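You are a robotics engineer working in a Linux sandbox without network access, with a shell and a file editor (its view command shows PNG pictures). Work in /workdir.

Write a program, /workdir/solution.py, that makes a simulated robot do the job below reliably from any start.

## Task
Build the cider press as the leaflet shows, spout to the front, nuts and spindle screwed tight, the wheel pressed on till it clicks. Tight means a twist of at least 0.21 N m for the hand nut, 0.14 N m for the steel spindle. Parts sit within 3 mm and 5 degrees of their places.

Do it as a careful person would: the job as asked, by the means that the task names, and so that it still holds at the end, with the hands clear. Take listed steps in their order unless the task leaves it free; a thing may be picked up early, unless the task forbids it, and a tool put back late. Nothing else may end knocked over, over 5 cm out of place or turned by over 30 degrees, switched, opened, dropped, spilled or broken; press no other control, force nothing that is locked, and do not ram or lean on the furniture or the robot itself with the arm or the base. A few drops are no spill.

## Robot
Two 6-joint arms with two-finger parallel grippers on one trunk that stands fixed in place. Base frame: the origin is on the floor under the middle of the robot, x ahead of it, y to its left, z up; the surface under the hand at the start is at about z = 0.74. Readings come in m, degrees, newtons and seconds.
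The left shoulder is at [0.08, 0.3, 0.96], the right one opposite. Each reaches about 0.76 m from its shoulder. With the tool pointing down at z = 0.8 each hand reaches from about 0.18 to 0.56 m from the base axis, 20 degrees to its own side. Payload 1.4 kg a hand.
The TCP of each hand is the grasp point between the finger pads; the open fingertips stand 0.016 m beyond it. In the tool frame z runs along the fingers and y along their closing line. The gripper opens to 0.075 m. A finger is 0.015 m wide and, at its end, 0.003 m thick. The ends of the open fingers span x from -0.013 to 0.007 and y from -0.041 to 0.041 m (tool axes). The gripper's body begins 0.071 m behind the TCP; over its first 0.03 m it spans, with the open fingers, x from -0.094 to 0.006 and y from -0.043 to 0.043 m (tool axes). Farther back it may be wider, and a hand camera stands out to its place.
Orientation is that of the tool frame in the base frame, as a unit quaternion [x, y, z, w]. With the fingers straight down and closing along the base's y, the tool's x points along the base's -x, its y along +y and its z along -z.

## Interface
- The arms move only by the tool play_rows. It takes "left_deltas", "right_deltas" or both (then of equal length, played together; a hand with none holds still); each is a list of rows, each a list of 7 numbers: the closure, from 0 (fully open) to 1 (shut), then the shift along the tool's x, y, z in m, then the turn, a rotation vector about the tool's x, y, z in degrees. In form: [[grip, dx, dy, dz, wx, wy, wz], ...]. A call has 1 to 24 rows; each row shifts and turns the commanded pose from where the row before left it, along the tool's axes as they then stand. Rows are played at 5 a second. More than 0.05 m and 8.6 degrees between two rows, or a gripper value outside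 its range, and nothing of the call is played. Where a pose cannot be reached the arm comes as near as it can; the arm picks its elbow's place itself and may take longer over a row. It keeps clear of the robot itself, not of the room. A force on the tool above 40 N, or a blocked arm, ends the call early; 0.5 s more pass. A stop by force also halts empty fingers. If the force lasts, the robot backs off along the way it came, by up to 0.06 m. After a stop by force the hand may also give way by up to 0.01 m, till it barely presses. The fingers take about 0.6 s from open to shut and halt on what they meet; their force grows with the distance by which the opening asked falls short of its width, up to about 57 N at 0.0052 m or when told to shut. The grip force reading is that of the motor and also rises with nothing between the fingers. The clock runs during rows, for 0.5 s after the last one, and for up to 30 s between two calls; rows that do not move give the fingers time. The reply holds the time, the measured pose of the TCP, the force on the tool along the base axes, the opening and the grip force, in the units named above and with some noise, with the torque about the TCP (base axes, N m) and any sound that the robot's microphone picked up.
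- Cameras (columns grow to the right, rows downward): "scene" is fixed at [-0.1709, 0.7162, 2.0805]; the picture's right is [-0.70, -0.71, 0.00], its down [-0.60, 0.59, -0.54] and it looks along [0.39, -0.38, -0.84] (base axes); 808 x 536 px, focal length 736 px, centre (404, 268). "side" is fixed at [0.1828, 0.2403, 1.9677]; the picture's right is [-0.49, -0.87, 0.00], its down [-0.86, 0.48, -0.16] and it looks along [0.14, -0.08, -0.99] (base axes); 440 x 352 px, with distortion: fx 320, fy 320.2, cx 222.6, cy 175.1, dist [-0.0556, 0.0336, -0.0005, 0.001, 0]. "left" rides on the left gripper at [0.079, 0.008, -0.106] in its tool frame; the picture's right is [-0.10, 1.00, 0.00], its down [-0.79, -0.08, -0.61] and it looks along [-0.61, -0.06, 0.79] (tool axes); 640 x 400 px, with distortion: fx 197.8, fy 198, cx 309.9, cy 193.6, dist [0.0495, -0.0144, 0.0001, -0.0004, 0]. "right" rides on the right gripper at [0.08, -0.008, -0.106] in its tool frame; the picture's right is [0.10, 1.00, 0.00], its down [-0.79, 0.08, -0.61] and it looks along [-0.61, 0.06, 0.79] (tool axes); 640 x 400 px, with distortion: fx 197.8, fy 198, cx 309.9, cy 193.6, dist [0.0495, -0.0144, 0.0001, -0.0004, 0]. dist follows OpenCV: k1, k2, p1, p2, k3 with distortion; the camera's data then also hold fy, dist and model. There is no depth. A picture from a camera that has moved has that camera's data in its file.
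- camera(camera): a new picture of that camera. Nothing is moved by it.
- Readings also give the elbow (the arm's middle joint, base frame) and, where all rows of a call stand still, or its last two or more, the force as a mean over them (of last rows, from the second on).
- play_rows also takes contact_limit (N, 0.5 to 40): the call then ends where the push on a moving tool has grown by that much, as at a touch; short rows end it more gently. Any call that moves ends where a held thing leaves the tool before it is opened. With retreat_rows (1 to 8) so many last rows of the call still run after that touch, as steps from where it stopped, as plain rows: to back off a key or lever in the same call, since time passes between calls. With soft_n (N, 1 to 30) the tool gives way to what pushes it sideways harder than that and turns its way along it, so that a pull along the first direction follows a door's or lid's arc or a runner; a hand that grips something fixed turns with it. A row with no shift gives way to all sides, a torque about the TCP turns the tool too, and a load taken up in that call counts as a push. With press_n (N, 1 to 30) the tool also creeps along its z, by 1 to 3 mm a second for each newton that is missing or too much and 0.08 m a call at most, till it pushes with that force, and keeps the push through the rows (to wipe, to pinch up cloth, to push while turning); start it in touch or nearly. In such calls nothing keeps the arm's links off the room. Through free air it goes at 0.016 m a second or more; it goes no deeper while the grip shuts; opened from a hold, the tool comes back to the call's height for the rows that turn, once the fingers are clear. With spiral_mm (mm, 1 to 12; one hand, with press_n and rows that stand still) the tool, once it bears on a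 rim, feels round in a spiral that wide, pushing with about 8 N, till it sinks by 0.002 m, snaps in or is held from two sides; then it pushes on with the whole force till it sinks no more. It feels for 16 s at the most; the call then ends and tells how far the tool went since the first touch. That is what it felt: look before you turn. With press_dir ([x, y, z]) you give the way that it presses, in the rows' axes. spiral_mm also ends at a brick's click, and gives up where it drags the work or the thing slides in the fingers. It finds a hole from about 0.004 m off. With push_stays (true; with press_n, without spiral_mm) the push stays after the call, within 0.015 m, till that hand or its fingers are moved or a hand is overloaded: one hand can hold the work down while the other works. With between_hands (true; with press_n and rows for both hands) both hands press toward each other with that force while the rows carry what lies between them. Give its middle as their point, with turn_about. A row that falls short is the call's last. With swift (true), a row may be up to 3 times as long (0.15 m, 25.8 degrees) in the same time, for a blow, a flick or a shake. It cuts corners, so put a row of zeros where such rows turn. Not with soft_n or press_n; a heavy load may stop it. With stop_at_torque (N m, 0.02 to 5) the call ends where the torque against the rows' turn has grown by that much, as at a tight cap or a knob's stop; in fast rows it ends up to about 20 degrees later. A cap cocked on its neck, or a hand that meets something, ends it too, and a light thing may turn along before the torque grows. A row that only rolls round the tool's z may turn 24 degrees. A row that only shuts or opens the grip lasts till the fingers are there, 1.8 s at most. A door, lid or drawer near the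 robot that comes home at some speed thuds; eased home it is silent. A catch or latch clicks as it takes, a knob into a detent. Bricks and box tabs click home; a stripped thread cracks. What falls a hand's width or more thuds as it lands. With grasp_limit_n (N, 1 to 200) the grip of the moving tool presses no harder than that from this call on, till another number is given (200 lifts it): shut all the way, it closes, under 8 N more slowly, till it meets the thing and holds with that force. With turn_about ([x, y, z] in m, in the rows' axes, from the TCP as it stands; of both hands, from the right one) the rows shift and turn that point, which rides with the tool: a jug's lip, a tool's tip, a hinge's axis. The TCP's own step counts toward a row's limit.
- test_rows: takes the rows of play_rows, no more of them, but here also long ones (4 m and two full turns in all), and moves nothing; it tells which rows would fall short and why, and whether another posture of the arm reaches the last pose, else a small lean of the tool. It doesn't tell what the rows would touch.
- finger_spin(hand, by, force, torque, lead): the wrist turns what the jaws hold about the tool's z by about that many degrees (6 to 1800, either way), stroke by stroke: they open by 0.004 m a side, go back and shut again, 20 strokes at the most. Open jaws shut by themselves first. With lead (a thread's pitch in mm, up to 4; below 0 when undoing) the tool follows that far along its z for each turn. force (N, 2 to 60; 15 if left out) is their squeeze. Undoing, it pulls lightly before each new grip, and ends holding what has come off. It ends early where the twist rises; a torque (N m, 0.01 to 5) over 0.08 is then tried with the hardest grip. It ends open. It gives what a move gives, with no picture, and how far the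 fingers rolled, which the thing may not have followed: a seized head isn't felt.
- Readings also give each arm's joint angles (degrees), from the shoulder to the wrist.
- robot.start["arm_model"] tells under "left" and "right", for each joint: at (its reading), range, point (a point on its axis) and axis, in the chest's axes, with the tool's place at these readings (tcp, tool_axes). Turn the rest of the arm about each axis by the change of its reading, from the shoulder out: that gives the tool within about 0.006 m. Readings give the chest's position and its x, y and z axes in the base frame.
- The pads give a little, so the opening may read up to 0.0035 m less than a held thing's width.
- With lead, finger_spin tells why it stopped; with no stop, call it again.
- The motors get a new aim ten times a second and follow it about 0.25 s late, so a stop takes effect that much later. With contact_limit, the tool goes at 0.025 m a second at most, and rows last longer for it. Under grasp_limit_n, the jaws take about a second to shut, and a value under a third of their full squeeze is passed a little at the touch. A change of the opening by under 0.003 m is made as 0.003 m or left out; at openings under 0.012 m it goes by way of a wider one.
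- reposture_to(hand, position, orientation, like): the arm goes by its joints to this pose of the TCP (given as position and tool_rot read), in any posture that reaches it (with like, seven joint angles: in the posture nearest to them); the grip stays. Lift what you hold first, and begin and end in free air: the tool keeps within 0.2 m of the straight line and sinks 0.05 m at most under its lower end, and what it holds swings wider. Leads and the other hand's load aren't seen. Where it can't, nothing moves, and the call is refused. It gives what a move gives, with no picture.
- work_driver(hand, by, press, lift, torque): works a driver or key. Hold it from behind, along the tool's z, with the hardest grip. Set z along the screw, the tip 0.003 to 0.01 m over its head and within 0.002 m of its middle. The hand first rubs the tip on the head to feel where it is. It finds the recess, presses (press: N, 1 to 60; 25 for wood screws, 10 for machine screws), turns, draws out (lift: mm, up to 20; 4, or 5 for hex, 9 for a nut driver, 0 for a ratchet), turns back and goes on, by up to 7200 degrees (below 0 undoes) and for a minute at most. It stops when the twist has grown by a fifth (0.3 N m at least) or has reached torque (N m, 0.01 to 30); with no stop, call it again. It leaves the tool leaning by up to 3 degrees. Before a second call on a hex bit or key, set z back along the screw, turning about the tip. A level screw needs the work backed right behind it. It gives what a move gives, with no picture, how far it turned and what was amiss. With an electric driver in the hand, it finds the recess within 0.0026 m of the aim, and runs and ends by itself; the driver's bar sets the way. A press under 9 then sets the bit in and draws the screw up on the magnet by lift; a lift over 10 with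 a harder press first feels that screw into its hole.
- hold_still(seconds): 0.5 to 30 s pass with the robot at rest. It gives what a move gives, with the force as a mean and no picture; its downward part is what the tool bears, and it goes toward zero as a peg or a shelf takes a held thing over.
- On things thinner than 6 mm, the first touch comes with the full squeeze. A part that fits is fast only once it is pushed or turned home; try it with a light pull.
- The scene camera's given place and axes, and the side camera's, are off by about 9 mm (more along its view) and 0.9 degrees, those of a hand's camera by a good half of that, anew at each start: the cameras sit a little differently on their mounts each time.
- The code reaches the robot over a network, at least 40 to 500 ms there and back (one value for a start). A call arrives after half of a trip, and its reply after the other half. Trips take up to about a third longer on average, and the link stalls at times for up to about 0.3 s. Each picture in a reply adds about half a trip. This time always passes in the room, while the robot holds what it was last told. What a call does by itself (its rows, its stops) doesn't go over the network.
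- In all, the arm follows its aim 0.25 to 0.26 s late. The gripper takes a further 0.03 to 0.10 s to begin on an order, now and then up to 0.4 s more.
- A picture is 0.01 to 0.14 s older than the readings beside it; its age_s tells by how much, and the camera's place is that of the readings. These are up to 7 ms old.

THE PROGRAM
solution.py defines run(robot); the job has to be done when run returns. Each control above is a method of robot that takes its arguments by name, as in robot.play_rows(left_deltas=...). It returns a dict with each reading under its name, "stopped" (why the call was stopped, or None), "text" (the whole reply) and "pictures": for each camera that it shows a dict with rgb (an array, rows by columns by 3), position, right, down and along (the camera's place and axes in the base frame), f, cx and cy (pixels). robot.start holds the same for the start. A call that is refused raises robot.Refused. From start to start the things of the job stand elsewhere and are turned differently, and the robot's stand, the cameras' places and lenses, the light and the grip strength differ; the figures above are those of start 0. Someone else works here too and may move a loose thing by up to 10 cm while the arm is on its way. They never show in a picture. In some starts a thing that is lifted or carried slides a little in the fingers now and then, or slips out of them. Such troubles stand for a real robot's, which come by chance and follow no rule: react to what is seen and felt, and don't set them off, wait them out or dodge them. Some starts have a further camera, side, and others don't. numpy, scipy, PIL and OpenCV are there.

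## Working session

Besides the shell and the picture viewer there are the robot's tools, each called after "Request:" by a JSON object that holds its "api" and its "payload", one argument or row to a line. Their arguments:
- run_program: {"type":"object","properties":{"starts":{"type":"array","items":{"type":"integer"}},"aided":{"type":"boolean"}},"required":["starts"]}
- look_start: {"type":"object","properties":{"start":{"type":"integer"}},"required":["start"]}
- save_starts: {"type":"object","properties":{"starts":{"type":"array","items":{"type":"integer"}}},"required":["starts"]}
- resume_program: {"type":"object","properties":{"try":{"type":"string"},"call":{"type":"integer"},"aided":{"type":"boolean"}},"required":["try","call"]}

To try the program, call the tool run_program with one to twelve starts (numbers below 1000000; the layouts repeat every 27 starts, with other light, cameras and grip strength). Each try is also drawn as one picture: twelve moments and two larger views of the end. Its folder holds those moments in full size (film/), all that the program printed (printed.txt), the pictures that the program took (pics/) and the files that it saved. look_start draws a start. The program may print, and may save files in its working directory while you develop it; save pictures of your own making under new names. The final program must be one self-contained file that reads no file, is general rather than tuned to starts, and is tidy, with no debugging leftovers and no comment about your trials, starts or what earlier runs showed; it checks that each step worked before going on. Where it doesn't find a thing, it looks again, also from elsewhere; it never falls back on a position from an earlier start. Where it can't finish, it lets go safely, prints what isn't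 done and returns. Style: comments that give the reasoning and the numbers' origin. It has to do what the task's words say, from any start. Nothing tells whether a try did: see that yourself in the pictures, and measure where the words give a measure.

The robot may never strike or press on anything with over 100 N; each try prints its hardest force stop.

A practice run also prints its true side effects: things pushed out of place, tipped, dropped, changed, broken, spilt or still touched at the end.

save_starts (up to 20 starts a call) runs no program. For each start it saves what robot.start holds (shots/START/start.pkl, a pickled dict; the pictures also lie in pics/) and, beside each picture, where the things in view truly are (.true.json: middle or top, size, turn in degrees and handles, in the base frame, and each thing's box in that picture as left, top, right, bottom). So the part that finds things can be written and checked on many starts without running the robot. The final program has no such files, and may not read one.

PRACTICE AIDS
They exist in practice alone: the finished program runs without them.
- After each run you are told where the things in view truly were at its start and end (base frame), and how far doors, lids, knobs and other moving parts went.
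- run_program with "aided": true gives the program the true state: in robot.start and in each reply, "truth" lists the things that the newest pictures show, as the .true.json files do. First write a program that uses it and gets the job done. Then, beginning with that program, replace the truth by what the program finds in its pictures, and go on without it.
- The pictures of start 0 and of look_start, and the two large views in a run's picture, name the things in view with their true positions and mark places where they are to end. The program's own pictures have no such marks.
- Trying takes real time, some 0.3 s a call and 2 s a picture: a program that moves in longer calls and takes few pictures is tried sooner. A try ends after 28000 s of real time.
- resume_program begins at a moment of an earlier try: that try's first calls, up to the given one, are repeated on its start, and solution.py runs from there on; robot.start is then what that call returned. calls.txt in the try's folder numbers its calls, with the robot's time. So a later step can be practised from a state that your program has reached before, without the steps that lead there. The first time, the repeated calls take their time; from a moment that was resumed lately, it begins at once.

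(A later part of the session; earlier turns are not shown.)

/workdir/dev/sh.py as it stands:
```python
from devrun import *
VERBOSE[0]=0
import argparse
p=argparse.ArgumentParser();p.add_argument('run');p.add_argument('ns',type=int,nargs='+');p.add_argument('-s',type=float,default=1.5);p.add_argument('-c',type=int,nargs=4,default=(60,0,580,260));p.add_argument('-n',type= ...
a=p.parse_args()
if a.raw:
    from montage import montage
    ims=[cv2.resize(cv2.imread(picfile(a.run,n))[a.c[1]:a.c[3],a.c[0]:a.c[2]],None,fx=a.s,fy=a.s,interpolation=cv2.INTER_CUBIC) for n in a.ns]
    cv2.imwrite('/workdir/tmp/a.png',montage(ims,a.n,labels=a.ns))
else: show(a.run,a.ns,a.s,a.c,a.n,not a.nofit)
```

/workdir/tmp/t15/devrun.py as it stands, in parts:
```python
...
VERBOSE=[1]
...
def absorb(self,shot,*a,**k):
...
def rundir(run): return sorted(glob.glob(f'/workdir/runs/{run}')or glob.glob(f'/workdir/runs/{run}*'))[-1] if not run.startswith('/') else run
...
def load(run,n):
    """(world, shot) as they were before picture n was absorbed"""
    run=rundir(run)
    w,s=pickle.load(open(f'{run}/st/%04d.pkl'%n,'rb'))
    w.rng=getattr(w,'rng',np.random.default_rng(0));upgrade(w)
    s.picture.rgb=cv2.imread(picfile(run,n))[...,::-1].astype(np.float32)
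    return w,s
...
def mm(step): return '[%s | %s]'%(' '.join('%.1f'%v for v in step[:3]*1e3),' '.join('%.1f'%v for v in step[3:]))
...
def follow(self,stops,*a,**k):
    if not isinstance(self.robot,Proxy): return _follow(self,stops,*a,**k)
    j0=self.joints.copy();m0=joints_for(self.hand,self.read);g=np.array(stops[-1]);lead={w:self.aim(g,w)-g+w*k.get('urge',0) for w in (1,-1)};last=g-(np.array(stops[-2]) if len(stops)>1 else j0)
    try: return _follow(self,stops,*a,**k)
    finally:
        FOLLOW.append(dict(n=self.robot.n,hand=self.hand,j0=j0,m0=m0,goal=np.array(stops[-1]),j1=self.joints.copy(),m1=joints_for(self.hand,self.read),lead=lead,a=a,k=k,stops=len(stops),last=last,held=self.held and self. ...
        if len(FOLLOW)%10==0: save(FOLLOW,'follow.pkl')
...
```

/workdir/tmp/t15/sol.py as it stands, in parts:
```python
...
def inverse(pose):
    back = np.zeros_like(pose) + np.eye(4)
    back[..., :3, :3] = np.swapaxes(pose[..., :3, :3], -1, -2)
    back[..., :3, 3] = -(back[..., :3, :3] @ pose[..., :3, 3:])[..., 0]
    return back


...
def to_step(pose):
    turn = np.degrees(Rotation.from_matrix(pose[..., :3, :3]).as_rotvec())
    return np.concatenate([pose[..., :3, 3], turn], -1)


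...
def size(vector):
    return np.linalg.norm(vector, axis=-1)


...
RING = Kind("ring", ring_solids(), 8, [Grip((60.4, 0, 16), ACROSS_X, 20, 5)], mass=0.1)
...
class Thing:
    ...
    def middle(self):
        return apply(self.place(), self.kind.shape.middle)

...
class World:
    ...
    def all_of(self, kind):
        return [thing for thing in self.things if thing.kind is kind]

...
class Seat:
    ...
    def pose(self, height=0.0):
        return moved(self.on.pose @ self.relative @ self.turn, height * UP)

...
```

View /workdir/tmp/a.png

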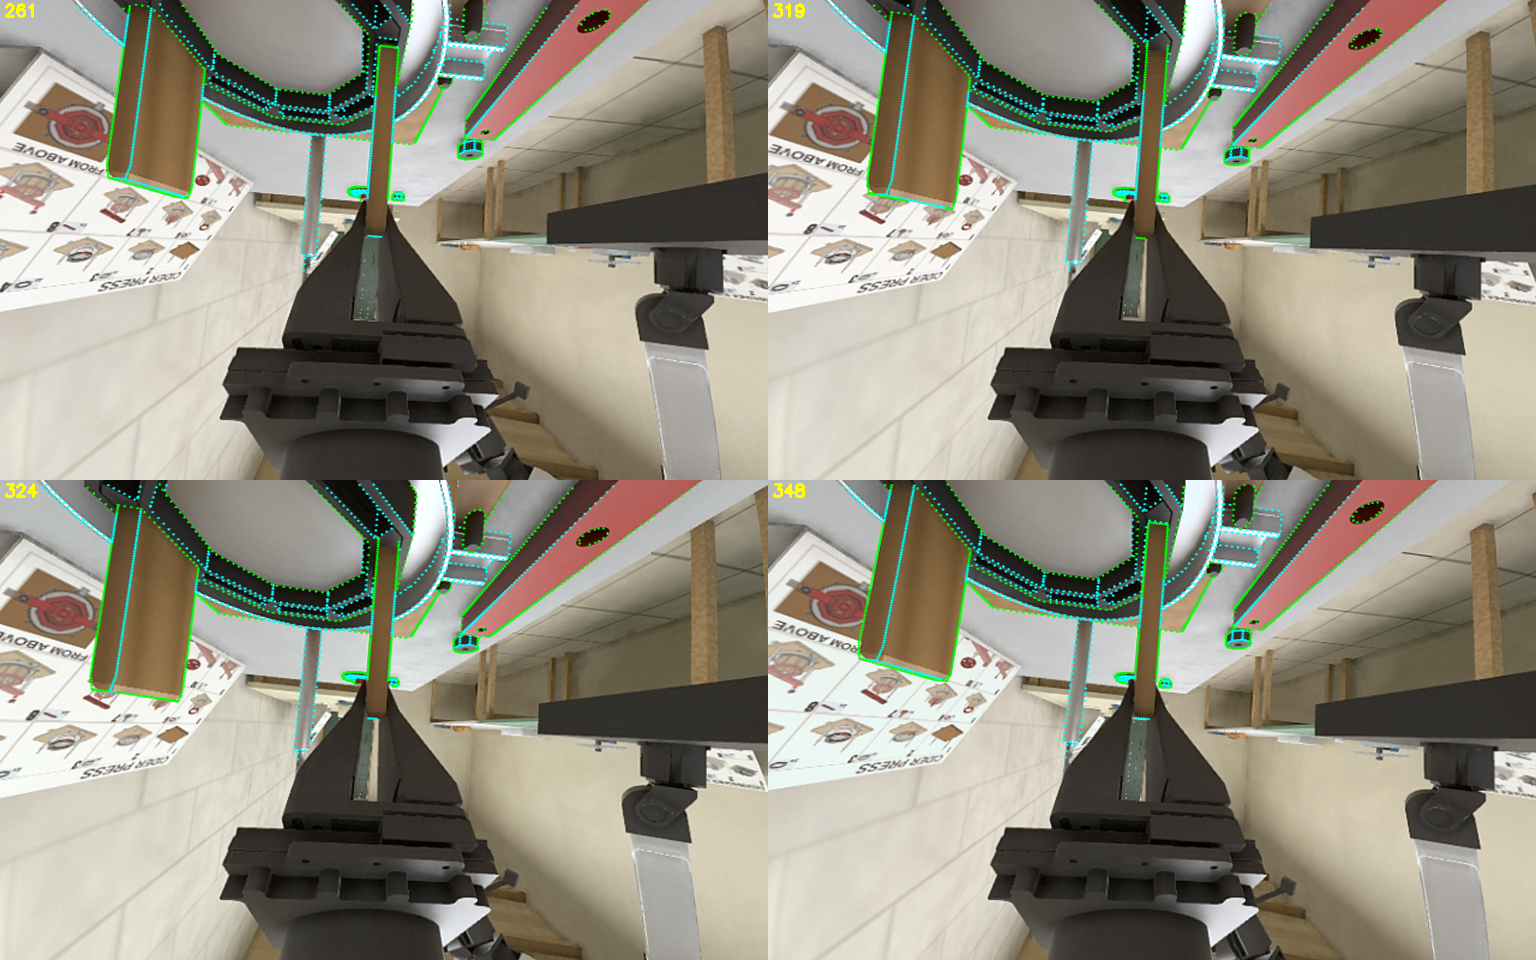

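```bash
cd /workdir/dev; cat > t20.py <<'E'
from devrun import *
F=pickle.load(open(rundir(sys.argv[1])+'/follow.pkl','rb'))
for f in F:
    if int(sys.argv[2])<=f['n']<=int(sys.argv[3]): print(f['n'],f['hand'][0],f['stops'],'goal',f['goal'].round(1),'move',(f['goal']-f['j0']).round(1),'err',(f['j1']-f['goal']).round(1),'F',f['F'].round(1))
E
python t20.py 035_start2 236 350
```

```text
236 r 2 goal [ 33.5  59.6  43.1  38.4 -39.2 -44.1] move [ 36.6  33.  -59.2 -10.4   9.8  49.2] err [ 0.2  0.7 -1.2  0.4 -0.2 -0.2] F [ 2.7  1.8 -0.9]
238 r 1 goal [ 34.   60.3  44.1  35.9 -38.1 -43.4] move [ 0.3  0.   2.1 -2.9  1.3  0.9] err [ 0.1  0.2 -0.9  0.4  0.2 -0.1] F [-1.9 -1.4 -1.2]
239 r 1 goal [ 34.   60.5  43.6  36.3 -37.9 -43.6] move [0.  0.  0.4 0.  0.  0. ] err [ 0.   0.1  0.2 -0.1 -0.1  0.1] F [ 0.5 -0.4 -0.4]
240 r 1 goal [ 34.1  60.3  43.7  36.2 -38.  -43.5] move [ 0.  -0.3  0.   0.   0.   0. ] err [ 0.   0.2  0.1 -0.  -0.  -0. ] F [-1.2 -0.4 -0.4]
242 r 1 goal [ 34.1  61.9  40.5  38.7 -38.  -43.5] move [ 0.   1.5 -3.4  2.6  0.   0. ] err [ 0.  -0.3 -0.2 -0.2  0.1  0.1] F [ 1.7  0.6 -0.3]
243 r 1 goal [ 34.1  61.6  40.7  38.5 -38.  -43.4] move [0.  0.  0.4 0.  0.  0. ] err [-0.  -0.1  0.9 -0.3 -0.1 -0.1] F [-1.2 -0.6 -1.7]
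244 r 1 goal [ 34.   61.5  41.1  38.2 -38.1 -43.5] move [ 0.   0.  -0.5  0.   0.   0. ] err [ 0.2  0.3  0.2 -0.2  0.1  0.1] F [ 2.   2.4 -0.5]
245 r 1 goal [ 34.1  61.5  41.3  38.1 -37.9 -43.4] move [-0.1 -0.3  0.   0.   0.   0. ] err [-0.1 -0.2  1.1 -0.5 -0.1 -0.1] F [-2.  -1.8 -1.6]
246 r 1 goal [ 34.   61.9  40.5  38.7 -38.  -43.5] move [ 0.   0.6 -1.9  1.1  0.   0. ] err [ 0.1  0.8 -0.2 -0.4 -0.  -0. ] F [5.1 2.4 0.5]
247 r 1 goal [ 34.   61.6  41.1  38.3 -38.  -43.6] move [ 0.  -1.1  0.8  0.   0.   0. ] err [-0.2 -0.8  1.5 -0.9 -0.2 -0.1] F [-2.5 -0.9 -1. ]
249 r 1 goal [ 34.1  62.5  39.2  39.9 -37.5 -44.2] move [ 0.2  1.6 -3.4  2.5  0.7 -0.5] err [-0.1 -0.2 -0.   0.3 -0.1 -0.4] F [ 0.1 -0.6  0.2]
250 r 1 goal [ 34.1  62.3  39.2  40.2 -37.6 -44.6] move [0.2 0.  0.  0.  0.  0. ] err [-0.1  0.3  0.3  0.  -0.  -0.1] F [2.1 1.7 0.1]
251 r 1 goal [ 34.   62.5  38.7  40.2 -37.6 -44.2] move [ 0.   0.  -0.7  0.   0.   0.5] err [ 0.1 -0.6  0.7 -0.5  0.1  0.2] F [-1.3 -0.6 -1. ]
252 r 1 goal [ 34.1  62.3  39.4  39.7 -37.4 -44. ] move [0.  0.4 0.  0.  0.  0. ] err [ 0.1  0.  -0.4  0.3 -0.2 -0.1] F [1.7 0.9 0.8]
253 r 1 goal [ 34.   62.4  39.1  40.  -37.6 -44.1] move [-0.1  0.   0.   0.   0.   0. ] err [ 0.2  0.1  0.7 -0.2  0.   0.1] F [2.2 1.2 0.6]
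254 r 1 goal [ 34.   62.4  39.7  39.7 -37.6 -43.9] move [-0.2  0.   0.   0.   0.   0. ] err [ 0.1 -0.1  0.1 -0.1  0.1 -0. ] F [ 2.   0.9 -0.5]
256 r 1 goal [ 34.2  63.9  36.3  41.4 -37.5 -44. ] move [ 0.1  1.5 -3.5  1.8  0.   0. ] err [-0.1  0.7 -0.8  0.7  0.   0.1] F [3.6 2.4 0.4]
257 r 1 goal [ 34.1  64.2  35.5  42.1 -37.5 -43.9] move [ 0.  -0.3  0.   0.   0.   0. ] err [-0.  -0.3 -0.4 -0.2 -0.2 -0.2] F [ 1.1  0.9 -0.5]
258 r 1 goal [ 34.4  63.9  35.8  41.9 -37.  -44.1] move [0.3 0.  0.7 0.  0.7 0. ] err [-0.  -0.   0.5 -0.2 -0.1  0.1] F [-2.  -0.9 -0.5]
260 r 1 goal [ 34.4  65.1  33.9  42.7 -37.1 -44. ] move [ 0.   1.2 -2.3  1.1  0.   0. ] err [-0.   0.3 -0.5  0.3 -0.   0.1] F [ 0.  -0.1 -0.4]
262 r 1 goal [ 34.7  66.9  30.   44.9 -36.2 -43.9] move [ 0.3  1.5 -3.5  1.9  1.   0. ] err [-0.  -0.3  0.3 -0.1 -0.1 -0.1] F [-1.5 -1.9 -1. ]
263 r 1 goal [ 34.7  67.3  30.3  44.9 -36.2 -44. ] move [-0.   0.7  0.   0.  -0.   0. ] err [ 0.1 -1.3  1.9 -1.7 -0.1 -0.1] F [-2.5 -2.1 -1. ]
264 r 1 goal [ 34.6  67.3  30.5  44.9 -35.8 -44.4] move [-0.1  1.4 -1.6  1.8  0.5 -0.3] err [ 0.1  1.2 -2.   0.9 -0.1 -0. ] F [2.5 2.9 1.5]
266 r 1 goal [ 35.4  75.8  13.9  54.4 -34.  -44.6] move [  0.7   7.2 -14.7   8.6   1.9  -0.2] err [-0.6 -5.9 19.4 -9.5 -2.3 -0.9] F [ 3.   3.2 -0.1]
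271 r 2 goal [ 10.8  46.2  71.2  59.2 -43.2 -93.2] move [-24.  -20.9  37.6  17.4  -6.9 -47.6] err [-0.1 -0.1 -0.2  0.1  0.2 -0.1] F [1.8 0.4 0. ]
273 r 3 goal [ 10.1  46.4  77.3  52.5 -43.5 -93.2] move [-0.6  0.3  6.4 -6.8 -0.5 -0. ] err [-0.3  0.1 -1.1  1.6 -0.7 -0.1] F [ 0.7 -0.1  3.3]
275 r 4 goal [  6.   46.2  70.1  64.3 -44.  -98.5] move [-3.6 -0.3 -6.1 10.   0.3 -5.1] err [ 0.1  0.2 -0.4  0.2 -0.   0. ] F [-0.4 -0.1  0.6]
278 r 1 goal [   3.3   47.5   70.9   64.5  -49.1 -100. ] move [-2.8  1.2  1.2 -0.  -5.  -1.6] err [-0.1  0.2 -0.4 -0.1  0.6  0. ] F [1.9 0.3 0.6]
280 r 2 goal [  5.3  47.7  73.5  59.9 -49.3 -97.9] move [ 2.1 -0.1  3.  -4.4 -0.8  2.1] err [ 0.2  0.2 -0.1  0.5  0.2  0. ] F [-0.5 -0.7 -0.3]
281 r 1 goal [  5.4  47.9  73.   60.5 -49.  -97.9] move [ 0.   0.  -0.4  0.   0.   0. ] err [-0.1  0.1 -0.2 -0.  -0.1 -0.2] F [ 1.1 -0.1 -0.2]
283 r 2 goal [  7.2  47.9  76.2  54.8 -49.4 -95.2] move [ 1.9 -0.1  3.4 -5.6 -0.3  2.8] err [-0.2  0.2  0.4 -0.1 -0.2 -0.2] F [-1.2 -0.6 -0.3]
284 r 1 goal [  7.2  47.8  76.3  54.8 -49.6 -95.3] move [ 0.2 -0.2 -0.3  0.   0.   0. ] err [-0.1  0.2  0.1  0.3 -0.  -0.1] F [-1.2  0.9 -0.3]
285 r 1 goal [  7.1  47.8  76.4  55.1 -49.6 -95.4] move [ 0.  -0.3  0.   0.   0.   0. ] err [-0.  -0.   0.1 -0.2  0.1  0.1] F [ 0.9 -0.1 -0.5]
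288 r 3 goal [  7.1  45.3  73.3  60.4 -49.5 -95.3] move [ 0.  -2.5 -3.2  5.6 -0.   0.1] err [ 0.   0.5  0.2 -0.3 -0.1  0. ] F [ 0.8  0.1 -1.1]
291 r 2 goal [ 33.6  60.4  41.8  39.  -39.  -44.6] move [ 26.4  14.6 -31.7 -21.1  10.6  50.7] err [ 0.1 -0.  -0.2  0.6  0.2 -0.1] F [-1.8 -0.7 -0.4]
293 r 1 goal [ 32.9  58.8  48.2  32.1 -41.3 -43.9] move [-0.8 -1.5  6.6 -7.5 -2.5  0.8] err [ 0.1 -0.2  0.7 -0.7  0.3  0.3] F [ 0.2  0.3 -1.2]
294 r 1 goal [ 33.   58.7  48.1  32.1 -41.  -43.6] move [ 0.   0.  -0.7  0.7  0.   0. ] err [-0.1  0.   0.5 -0.3 -0.2 -0.2] F [-1.2 -0.6  0.2]
296 r 1 goal [ 33.   59.2  47.3  33.5 -41.2 -44.3] move [ 0.1  0.5 -1.3  1.6  0.  -0.5] err [-0.1  0.5 -0.2  0.1  0.1 -0.3] F [ 2.2  0.1 -0.1]
297 r 1 goal [ 33.1  59.3  47.1  33.6 -41.1 -44.6] move [ 0.1 -0.4  0.   0.   0.   0. ] err [ 0.3  0.7 -0.6  0.5 -0.1 -0.2] F [ 2.4  1.8 -0.3]
298 r 1 goal [ 33.1  59.6  46.4  34.1 -41.1 -44.8] move [-0.3 -0.4  0.   0.   0.   0. ] err [ 0.2  0.1 -0.2 -0.6 -0.   0. ] F [1.  1.1 0.1]
299 r 1 goal [ 33.1  59.1  47.4  33.5 -41.1 -44.8] move [-0.2 -0.6  1.2  0.   0.   0. ] err [-0.2  0.5 -0.2  0.1  0.  -0. ] F [ 1.1  0.4 -0.5]
300 r 1 goal [ 33.1  59.2  47.1  33.6 -41.1 -44.8] move [ 0.2 -0.4  0.   0.   0.   0. ] err [-0.2  0.3 -0.5  0.   0.   0. ] F [ 1.6  0.2 -1.3]
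301 r 1 goal [ 33.1  59.2  47.2  33.7 -41.1 -44.8] move [ 0.2 -0.3  0.5  0.   0.   0. ] err [-0.  -0.  -0.2  0.1  0.  -0.1] F [-2.5 -1.6 -0.8]
303 r 1 goal [ 33.2  59.1  46.9  33.7 -40.3 -44.9] move [0.2 0.  0.  0.  0.8 0. ] err [-0.1 -0.1  0.2 -0.2 -0.5  0.1] F [-3.1 -2.5 -0.5]
305 r 1 goal [ 33.3  59.6  46.2  34.3 -40.2 -44.3] move [ 0.2  0.5 -0.9  0.8  0.7  0.5] err [ 0.   0.5 -1.9  1.2  0.  -0.3] F [2.  0.5 0.2]
306 r 1 goal [ 33.3  59.5  46.3  34.3 -40.1 -44.6] move [ 0.  -0.6  2.  -1.2  0.   0. ] err [-0.1  0.6 -0.3  0.   0.1  0. ] F [ 2.8  1.5 -0.6]
307 r 1 goal [ 33.4  59.7  46.   34.3 -40.  -44.5] move [ 0.2 -0.4  0.   0.   0.   0. ] err [-0.1 -0.   0.  -0.3 -0.1  0. ] F [-3.  -2.3 -1.6]
308 r 1 goal [ 33.3  59.4  46.7  34.  -40.1 -44.5] move [ 0.  -0.4  0.7  0.   0.   0. ] err [-0.   0.3  0.   0.1 -0.   0.1] F [2.1 1.6 0. ]
309 r 1 goal [ 33.3  59.3  46.7  34.1 -40.1 -44.4] move [ 0.  -0.4  0.   0.   0.   0. ] err [ 0.1 -0.4  0.   0.   0.1 -0.1] F [ 1.   0.6 -0.7]
310 r 1 goal [ 33.4  59.3  46.7  34.1 -40.1 -44.5] move [0.  0.4 0.  0.  0.  0. ] err [-0.1 -0.6  1.3 -0.4 -0.  -0.1] F [-2.1 -1.  -1.7]
312 r 1 goal [ 33.3  59.5  46.3  34.4 -40.1 -44.6] move [ 0.   0.8 -1.7  0.7  0.   0. ] err [ 0.1 -0.9  1.5 -1.   0.   0.2] F [0.8 0.8 0.4]
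313 r 1 goal [ 33.4  59.6  46.2  34.4 -40.1 -44.4] move [ 0.   0.9 -1.6  1.   0.   0. ] err [-0.1 -0.3 -0.2 -0.2 -0.1 -0.1] F [-1.3 -1.  -1.2]
314 r 1 goal [ 33.3  59.3  46.5  34.2 -40.2 -44.5] move [0.  0.  0.5 0.  0.  0. ] err [ 0.1  0.2 -0.6  0.3  0.1 -0. ] F [ 0.8 -0.1  0. ]
316 r 1 goal [ 33.4  60.2  46.   34.5 -40.1 -44.5] move [-0.   0.7  0.   0.  -0.   0. ] err [-0.1 -0.4  0.7 -0.3 -0.1  0.1] F [-0.7 -1.   0. ]
317 r 1 goal [ 33.4  60.4  45.9  34.8 -39.5 -44.5] move [ 0.2  0.6 -0.8  0.7  0.6 -0.1] err [ 0.  -0.4 -0.  -0.1 -0.1 -0.2] F [-1.2 -0.9  0.7]
318 r 1 goal [ 34.2  63.1  40.8  38.5 -37.7 -44.9] move [ 0.8  3.1 -5.1  3.8  1.9 -0.1] err [ 0.2 -0.2 -0.  -0.4 -0.1 -0.1] F [-1.1 -1.  -1.1]
322 r 20 goal [ 34.3  62.9  41.4  37.4 -37.8 -45. ] move [-0.   0.   0.7 -0.7 -0.  -0. ] err [-0.2  0.7 -0.5  0.5  0.  -1. ] F [1.8 1.5 1.9]
325 r 2 goal [ 34.4  63.6  36.1  42.6 -37.7 -45.9] move [ 0.   0.2 -5.3  5.1  0.   0. ] err [-0.  -0.2  0.5 -0.2 -0.1  0.1] F [3.2 2.4 0. ]
328 r 1 goal [ 34.8  63.3  37.8  39.8 -36.2 -43.7] move [ 0.4  0.3  0.  -2.   1.5  2.2] err [ 0.1 -0.1  1.2 -0.7  0.1 -0.1] F [-2.7 -1.7 -2. ]
329 r 1 goal [ 34.8  62.6  39.   39.1 -36.1 -43.8] move [-0.1 -0.6  0.   0.   0.   0. ] err [ 0.   0.3  0.6 -0.3 -0.  -0. ] F [2.5 1.4 0.3]
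330 r 1 goal [ 34.8  62.9  38.   39.8 -36.1 -43.8] move [ 0.   0.  -1.6  1.   0.   0. ] err [ 0.1 -0.5  0.5 -0.3 -0.1 -0.1] F [-3.2 -1.1 -0.5]
331 r 1 goal [ 34.9  62.8  38.6  39.5 -36.2 -43.9] move [0.  0.4 0.  0.  0.  0. ] err [-0.1 -0.2  0.6 -0.1  0.   0.1] F [2.2 1.9 0. ]
332 r 1 goal [ 34.8  62.6  38.6  39.4 -36.2 -43.8] move [ 0.   0.  -0.5  0.   0.   0. ] err [ 0.1  0.   0.4 -0.1 -0.   0. ] F [2.7 1.6 0.2]
333 r 1 goal [ 34.8  62.7  38.9  39.3 -36.2 -43.8] move [-0.2  0.   0.   0.   0.   0. ] err [ 0.2  0.5 -0.9  0.7  0.  -0. ] F [2.2 2.  0.6]
335 r 1 goal [ 35.   64.4  35.1  41.6 -36.1 -43.8] move [ 0.   1.2 -3.   1.7  0.   0. ] err [ 0.1 -0.4 -0.5 -0.1  0.1  0. ] F [0.8 1.4 0.3]
336 r 1 goal [ 35.   64.2  35.3  41.5 -36.  -43.8] move [0.  0.3 0.7 0.  0.  0. ] err [-0.2 -0.2  1.5 -0.9 -0.2 -0.1] F [-0.1  0.1 -0.8]
337 r 1 goal [ 34.9  64.4  35.1  41.6 -36.2 -43.9] move [ 0.   0.4 -1.7  1.   0.   0. ] err [ 0.  -0.1  0.7 -0.3  0.1  0.1] F [ 2.7  1.4 -0.1]
338 r 1 goal [ 34.9  64.   35.8  41.3 -36.1 -43.8] move [ 0.  -0.3  0.   0.   0.   0. ] err [-0.1  0.1  0.3 -0.1 -0.1 -0. ] F [2.8 1.6 0.1]
339 r 1 goal [ 34.9  64.1  36.2  41.2 -36.2 -43.8] move [0.1 0.  0.  0.  0.  0. ] err [ 0.   0.   0.3 -0.3 -0.  -0.1] F [1.8 1.8 0.2]
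340 r 1 goal [ 35.   64.1  35.1  41.6 -36.2 -43.9] move [ 0.   0.  -1.4  0.8  0.   0. ] err [ 0.1 -0.2 -0.5  0.2  0.1  0.1] F [ 0.6  0.4 -0.9]
342 r 1 goal [ 35.4  66.   31.9  43.7 -35.  -43.8] move [ 0.4  2.1 -2.7  1.9  1.1  0. ] err [-0.1  0.7 -0.9  0.7  0.1 -0.1] F [ 3.1  1.8 -0.2]
343 r 1 goal [ 35.5  66.   32.   43.7 -34.9 -44. ] move [ 0.2 -0.7  1.  -0.7  0.   0. ] err [ 0.1 -0.2  1.6 -1.2  0.1 -0. ] F [-0.2 -0.2 -1.2]
344 r 1 goal [ 35.6  65.8  32.1  43.7 -34.8 -44. ] move [ 0.   0.  -1.5  1.2  0.   0. ] err [-0.1 -0.8  1.3 -1.1 -0.1  0. ] F [-2.3 -1.6 -0.2]
345 r 1 goal [ 35.5  66.   32.   43.7 -35.  -44. ] move [ 0.   0.9 -1.4  1.1  0.   0. ] err [-0.  -0.5 -0.9  0.1 -0.  -0. ] F [-4.2 -1.5 -0.4]
346 r 1 goal [ 35.4  66.1  31.8  43.8 -35.  -44. ] move [0.  0.6 0.7 0.  0.  0. ] err [-0.  -0.8 -2.4  0.2  0.1  0. ] F [-4.2 -2.  -0.3]
347 r 1 goal [ 35.4  66.2  31.5  44.  -34.9 -44. ] move [0.  1.  2.1 0.  0.  0. ] err [-0.   1.  -0.7 -0.6  0.  -0.3] F [-2.9 -0.9 -1.7]
350 r 1 goal [ 35.4  71.9  20.2  49.4 -34.2 -43.1] move [  0.    4.7 -10.6   6.    0.8   1.2] err [-0.2 -1.4 11.6 -4.  -1.2 -0.9] F [ 3.3  1.9 -0.7]
```

```bash
cd /workdir/dev; cat > t21.py <<'E'
from devrun import *
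VERBOSE[0]=0
run=sys.argv[1]
for n in map(int,sys.argv[2:]):
    w,s=load(run,n);a=s.arm;th=a.held
    if th is None: print(n,'none');continue
    p0=th.pose.copy();w.absorb(s)
    ref=ref if 'ref' in dir() else p0
    T=[t for t in s.truth if t['name']=='oak stave'];t=min(T,key=lambda t:size(np.array(t['centre'])-th.middle()))
    ring=w.all_of(RING)[0];R=[t for t in s.truth if t['name']=='slotted ring']
    off=np.array(R[0]['centre'])-ring.middle() if R else np.zeros(3)
    print(n,'in hand',mm(to_step(inverse(ref)@th.pose)),'mid-truth',((th.middle()+off-t['centre'])*1e3).round(1),'off',(off*1e3).round(1),{k:v for k,v in t.items() if k in('size','yaw','tilt')},'sd',(np.sqrt(np.diag(w.cov)[th.slot])*[1e3,1e3,1e3,1,1,1]).round(1))
E
python t21.py 035_start2 233 237 241 248 255 259 261; python sh.py 035_start2 237 261 -s 3.5 -c 240 0 400 240
```

```text
233 in hand [0.3 0.2 -0.4 | 0.1 -0.3 -0.1] mid-truth [ 1.3 -0.8  0.8] off [18.9 -2.7  0.6] {'size': [0.04, 0.01, 0.1], 'yaw': -92.0, 'tilt': 0} sd [3.6 0.8 0.8 0.5 2.2 0.6]
237 in hand [2.7 0.3 0.5 | 0.4 -3.4 0.5] mid-truth [1.1 1.1 1.8] off [18.8 -2.8  0.6] {'size': [0.04, 0.01, 0.1], 'yaw': -90.0, 'tilt': 0} sd [2.9 0.5 2.  0.3 2.2 1.3]
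241 in hand [2.8 0.3 1.1 | 0.2 -4.3 0.6] mid-truth [-0.5 -0.1  1.8] off [18.8 -2.7  0.6] {'size': [0.04, 0.01, 0.1], 'yaw': -91.0, 'tilt': 1} sd [0.5 0.5 0.6 0.2 1.1 1.2]
248 in hand [2.9 0.3 1.2 | 0.1 -4.6 0.5] mid-truth [-0.  -0.5  1.8] off [18.7 -2.7  0.5] {'size': [0.04, 0.01, 0.1], 'yaw': -91.0, 'tilt': 1} sd [0.4 0.4 0.5 0.1 1.  1.2]
255 in hand [2.7 0.3 1.5 | 0.2 -5.1 0.4] mid-truth [ 0.  -0.5  2.1] off [18.7 -2.7  0.5] {'size': [0.04, 0.01, 0.1], 'yaw': -91.0, 'tilt': 2} sd [0.3 0.4 0.5 0.1 0.9 1.1]
259 in hand [2.5 0.4 1.6 | 0.2 -5.4 0.6] mid-truth [-0.1 -1.7  2.2] off [18.7 -2.8  0.5] {'size': [0.04, 0.01, 0.1], 'yaw': -91.0, 'tilt': 2} sd [0.3 0.4 0.5 0.1 0.8 1.1]
261 in hand [2.4 0.4 1.9 | 0.3 -5.9 0.7] mid-truth [ 0.1 -2.   2.9] off [18.7 -2.8  0.5] {'size': [0.04, 0.01, 0.1], 'yaw': -91.0, 'tilt': 2} sd [0.3 0.4 0.4 0.1 0.8 1.1]
```

View /workdir/tmp/a.png

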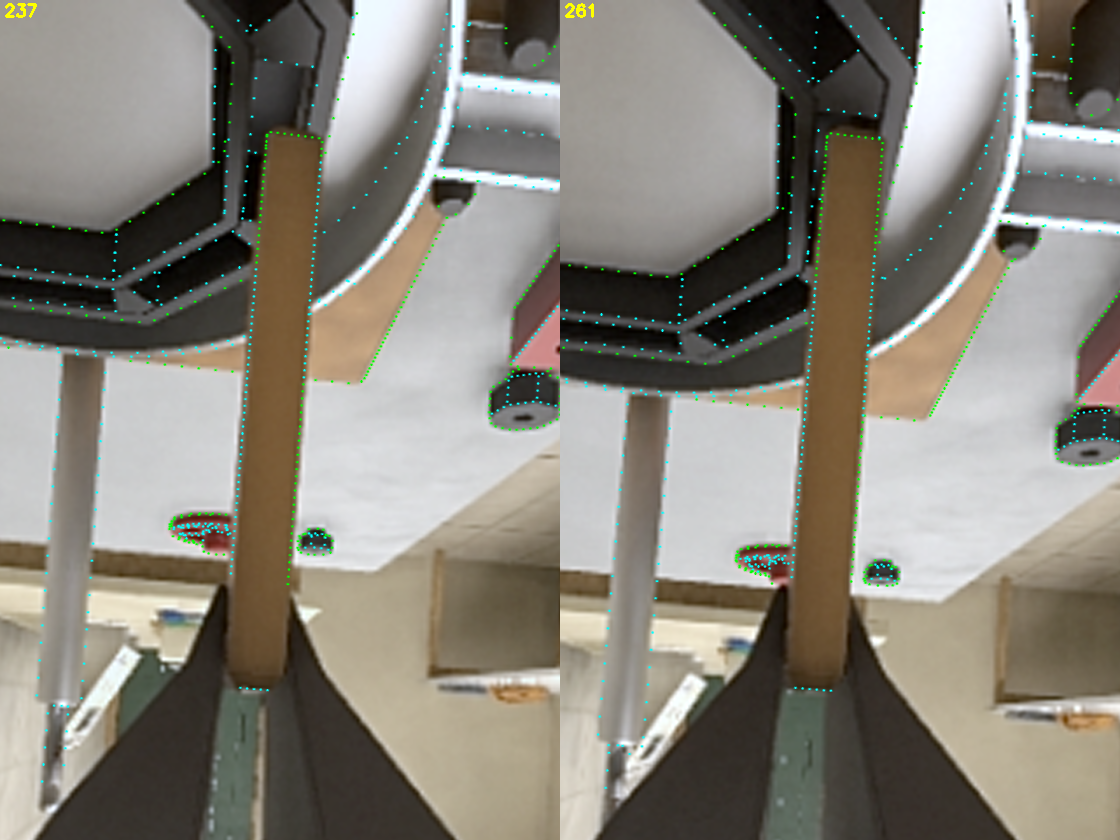

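```bash
cd /workdir; sed -n '/fit 13 nut/,/done 13/p' runs/035_start1/printed.txt | grep -v "^    turn\|^  #" | cut -c1-200; echo; sed -n '/fit 13 nut/,/done 13/p' runs/035_start15/printed.txt | grep -v "^    turn\|^  #" | cut -c1-200; grep -h '!!' runs/035_start*/printed.txt | cut -c1-250
```

```text
-- fit 13 nut call 600 t 955.5
    direct nut 0.8 600  F [-0.4  0.5  0.1] w45.8   
    take nut left grip 0 tilt 33 at [0.28 0.61 0.75] ([289, 611, 749], -76.0)
    hover 626 [-0.3 0.6 16.7 | -0.5 -1.0 -0.0] F [-0.2 -0.9 -0.6] w28.8 m100/46  
    down 627 [-0.4 1.0 10.8 | -0.2 -0.3 -0.0] F [ 0.1  0.4 -1. ] w28.8 m100/46  
    down 628 [0.7 -1.5 1.2 | 0.1 -0.4 0.2] F [-0.2 -0.6  0. ] w28.8 m100/46  
    look 629 [0.9 -1.1 1.2 | 0.2 -0.1 0.1] F [-0.2 -0.6  0. ] w28.8 m93/46  
    left 632 [0.5 -0.4 0.5 | -0.3 -0.9 0.3] F [1.1 0.  0.6] w45.6 m96/60  
    strokes left 90 tilt 45 641  F [-0.3  0.6  0.3] w45.6 m97/74  
While fitting the nut: the fingers closed to 0 mm on the nut.
== snap t0770 call 770 t 1339.6
-- fit 13 nut call 777 t 1349.2
    strokes right 90 tilt 44 798  F [0.7 0.  0.3] w43.9 m89/67  
++ done 13 nut fails 1 at [0.0 -121.9 187.7 | -0.2 -0.0 -140.4] truth ([495, 28, 936], 153.0)

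-- fit 13 nut call 767 t 1274.8
    direct nut 1.1 767  F [ 0.   0.  -0.9] w45.8   
    take nut left grip 0 tilt 45 at [0.31 0.48 0.75] ([320, 481, 749], -113.0)
    hover 786 [-0.3 -0.2 15.4 | -0.1 -0.6 0.1] F [-0.1 -0.7  0.5] w28.7 m100/30  
    down 787 [-0.8 -0.4 14.8 | -0.1 -0.5 0.1] F [0.1 0.5 0.7] w28.7 m100/30  
    down 788 [-0.3 0.7 1.3 | -0.2 -0.2 -0.1] F [-1.1  0.6 -1.6] w28.7 m100/30  
    look 789 [-0.4 0.4 1.8 | -0.3 -0.5 -0.1] F [-1.1  0.6 -1.6] w28.7 m96/30  
    left 792 [-0.4 0.3 0.9 | -0.2 0.0 0.1] F [ 0.1  0.5 -0.7] w45.8 m98/59  
    strokes right 90 tilt 48 808  F [0.1 0.  0. ] w43.8 m91/48  
!! call 932 play_rows heard None stopped stopped in row 2 (right hand): the force on the tool passed its limit at 54 N (the readings are from after the stop); the commanded pose is now the measured on
While fitting the nut: the right arm was stopped: stopped in row 2 (right hand): the force on the tool passed its limit at 54 N (the readings are from after the stop); the commanded pose is now the me
== snap t0933 call 933 t 1690.3
-- fit 13 nut call 937 t 1696.1
    strokes right 90 tilt 48 949  F [-0.5  0.1  0. ] w45.5 m76/47  
++ done 13 nut fails 1 at [-0.1 -121.9 187.9 | -0.0 0.5 -160.1] truth ([495, -72, 936], 88.0)
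!! call 1328 play_rows heard snap stopped None
!! call 932 play_rows heard None stopped stopped in row 2 (right hand): the force on the tool passed its limit at 54 N (the readings are from after the stop); the commanded pose is now the measured one
!! call 265 play_rows heard None stopped stopped in row 13 (right hand): the arm was blocked; the commanded pose is now the measured one
!! call 349 play_rows heard None stopped stopped in row 7 (right hand): the arm was blocked; the commanded pose is now the measured one
```

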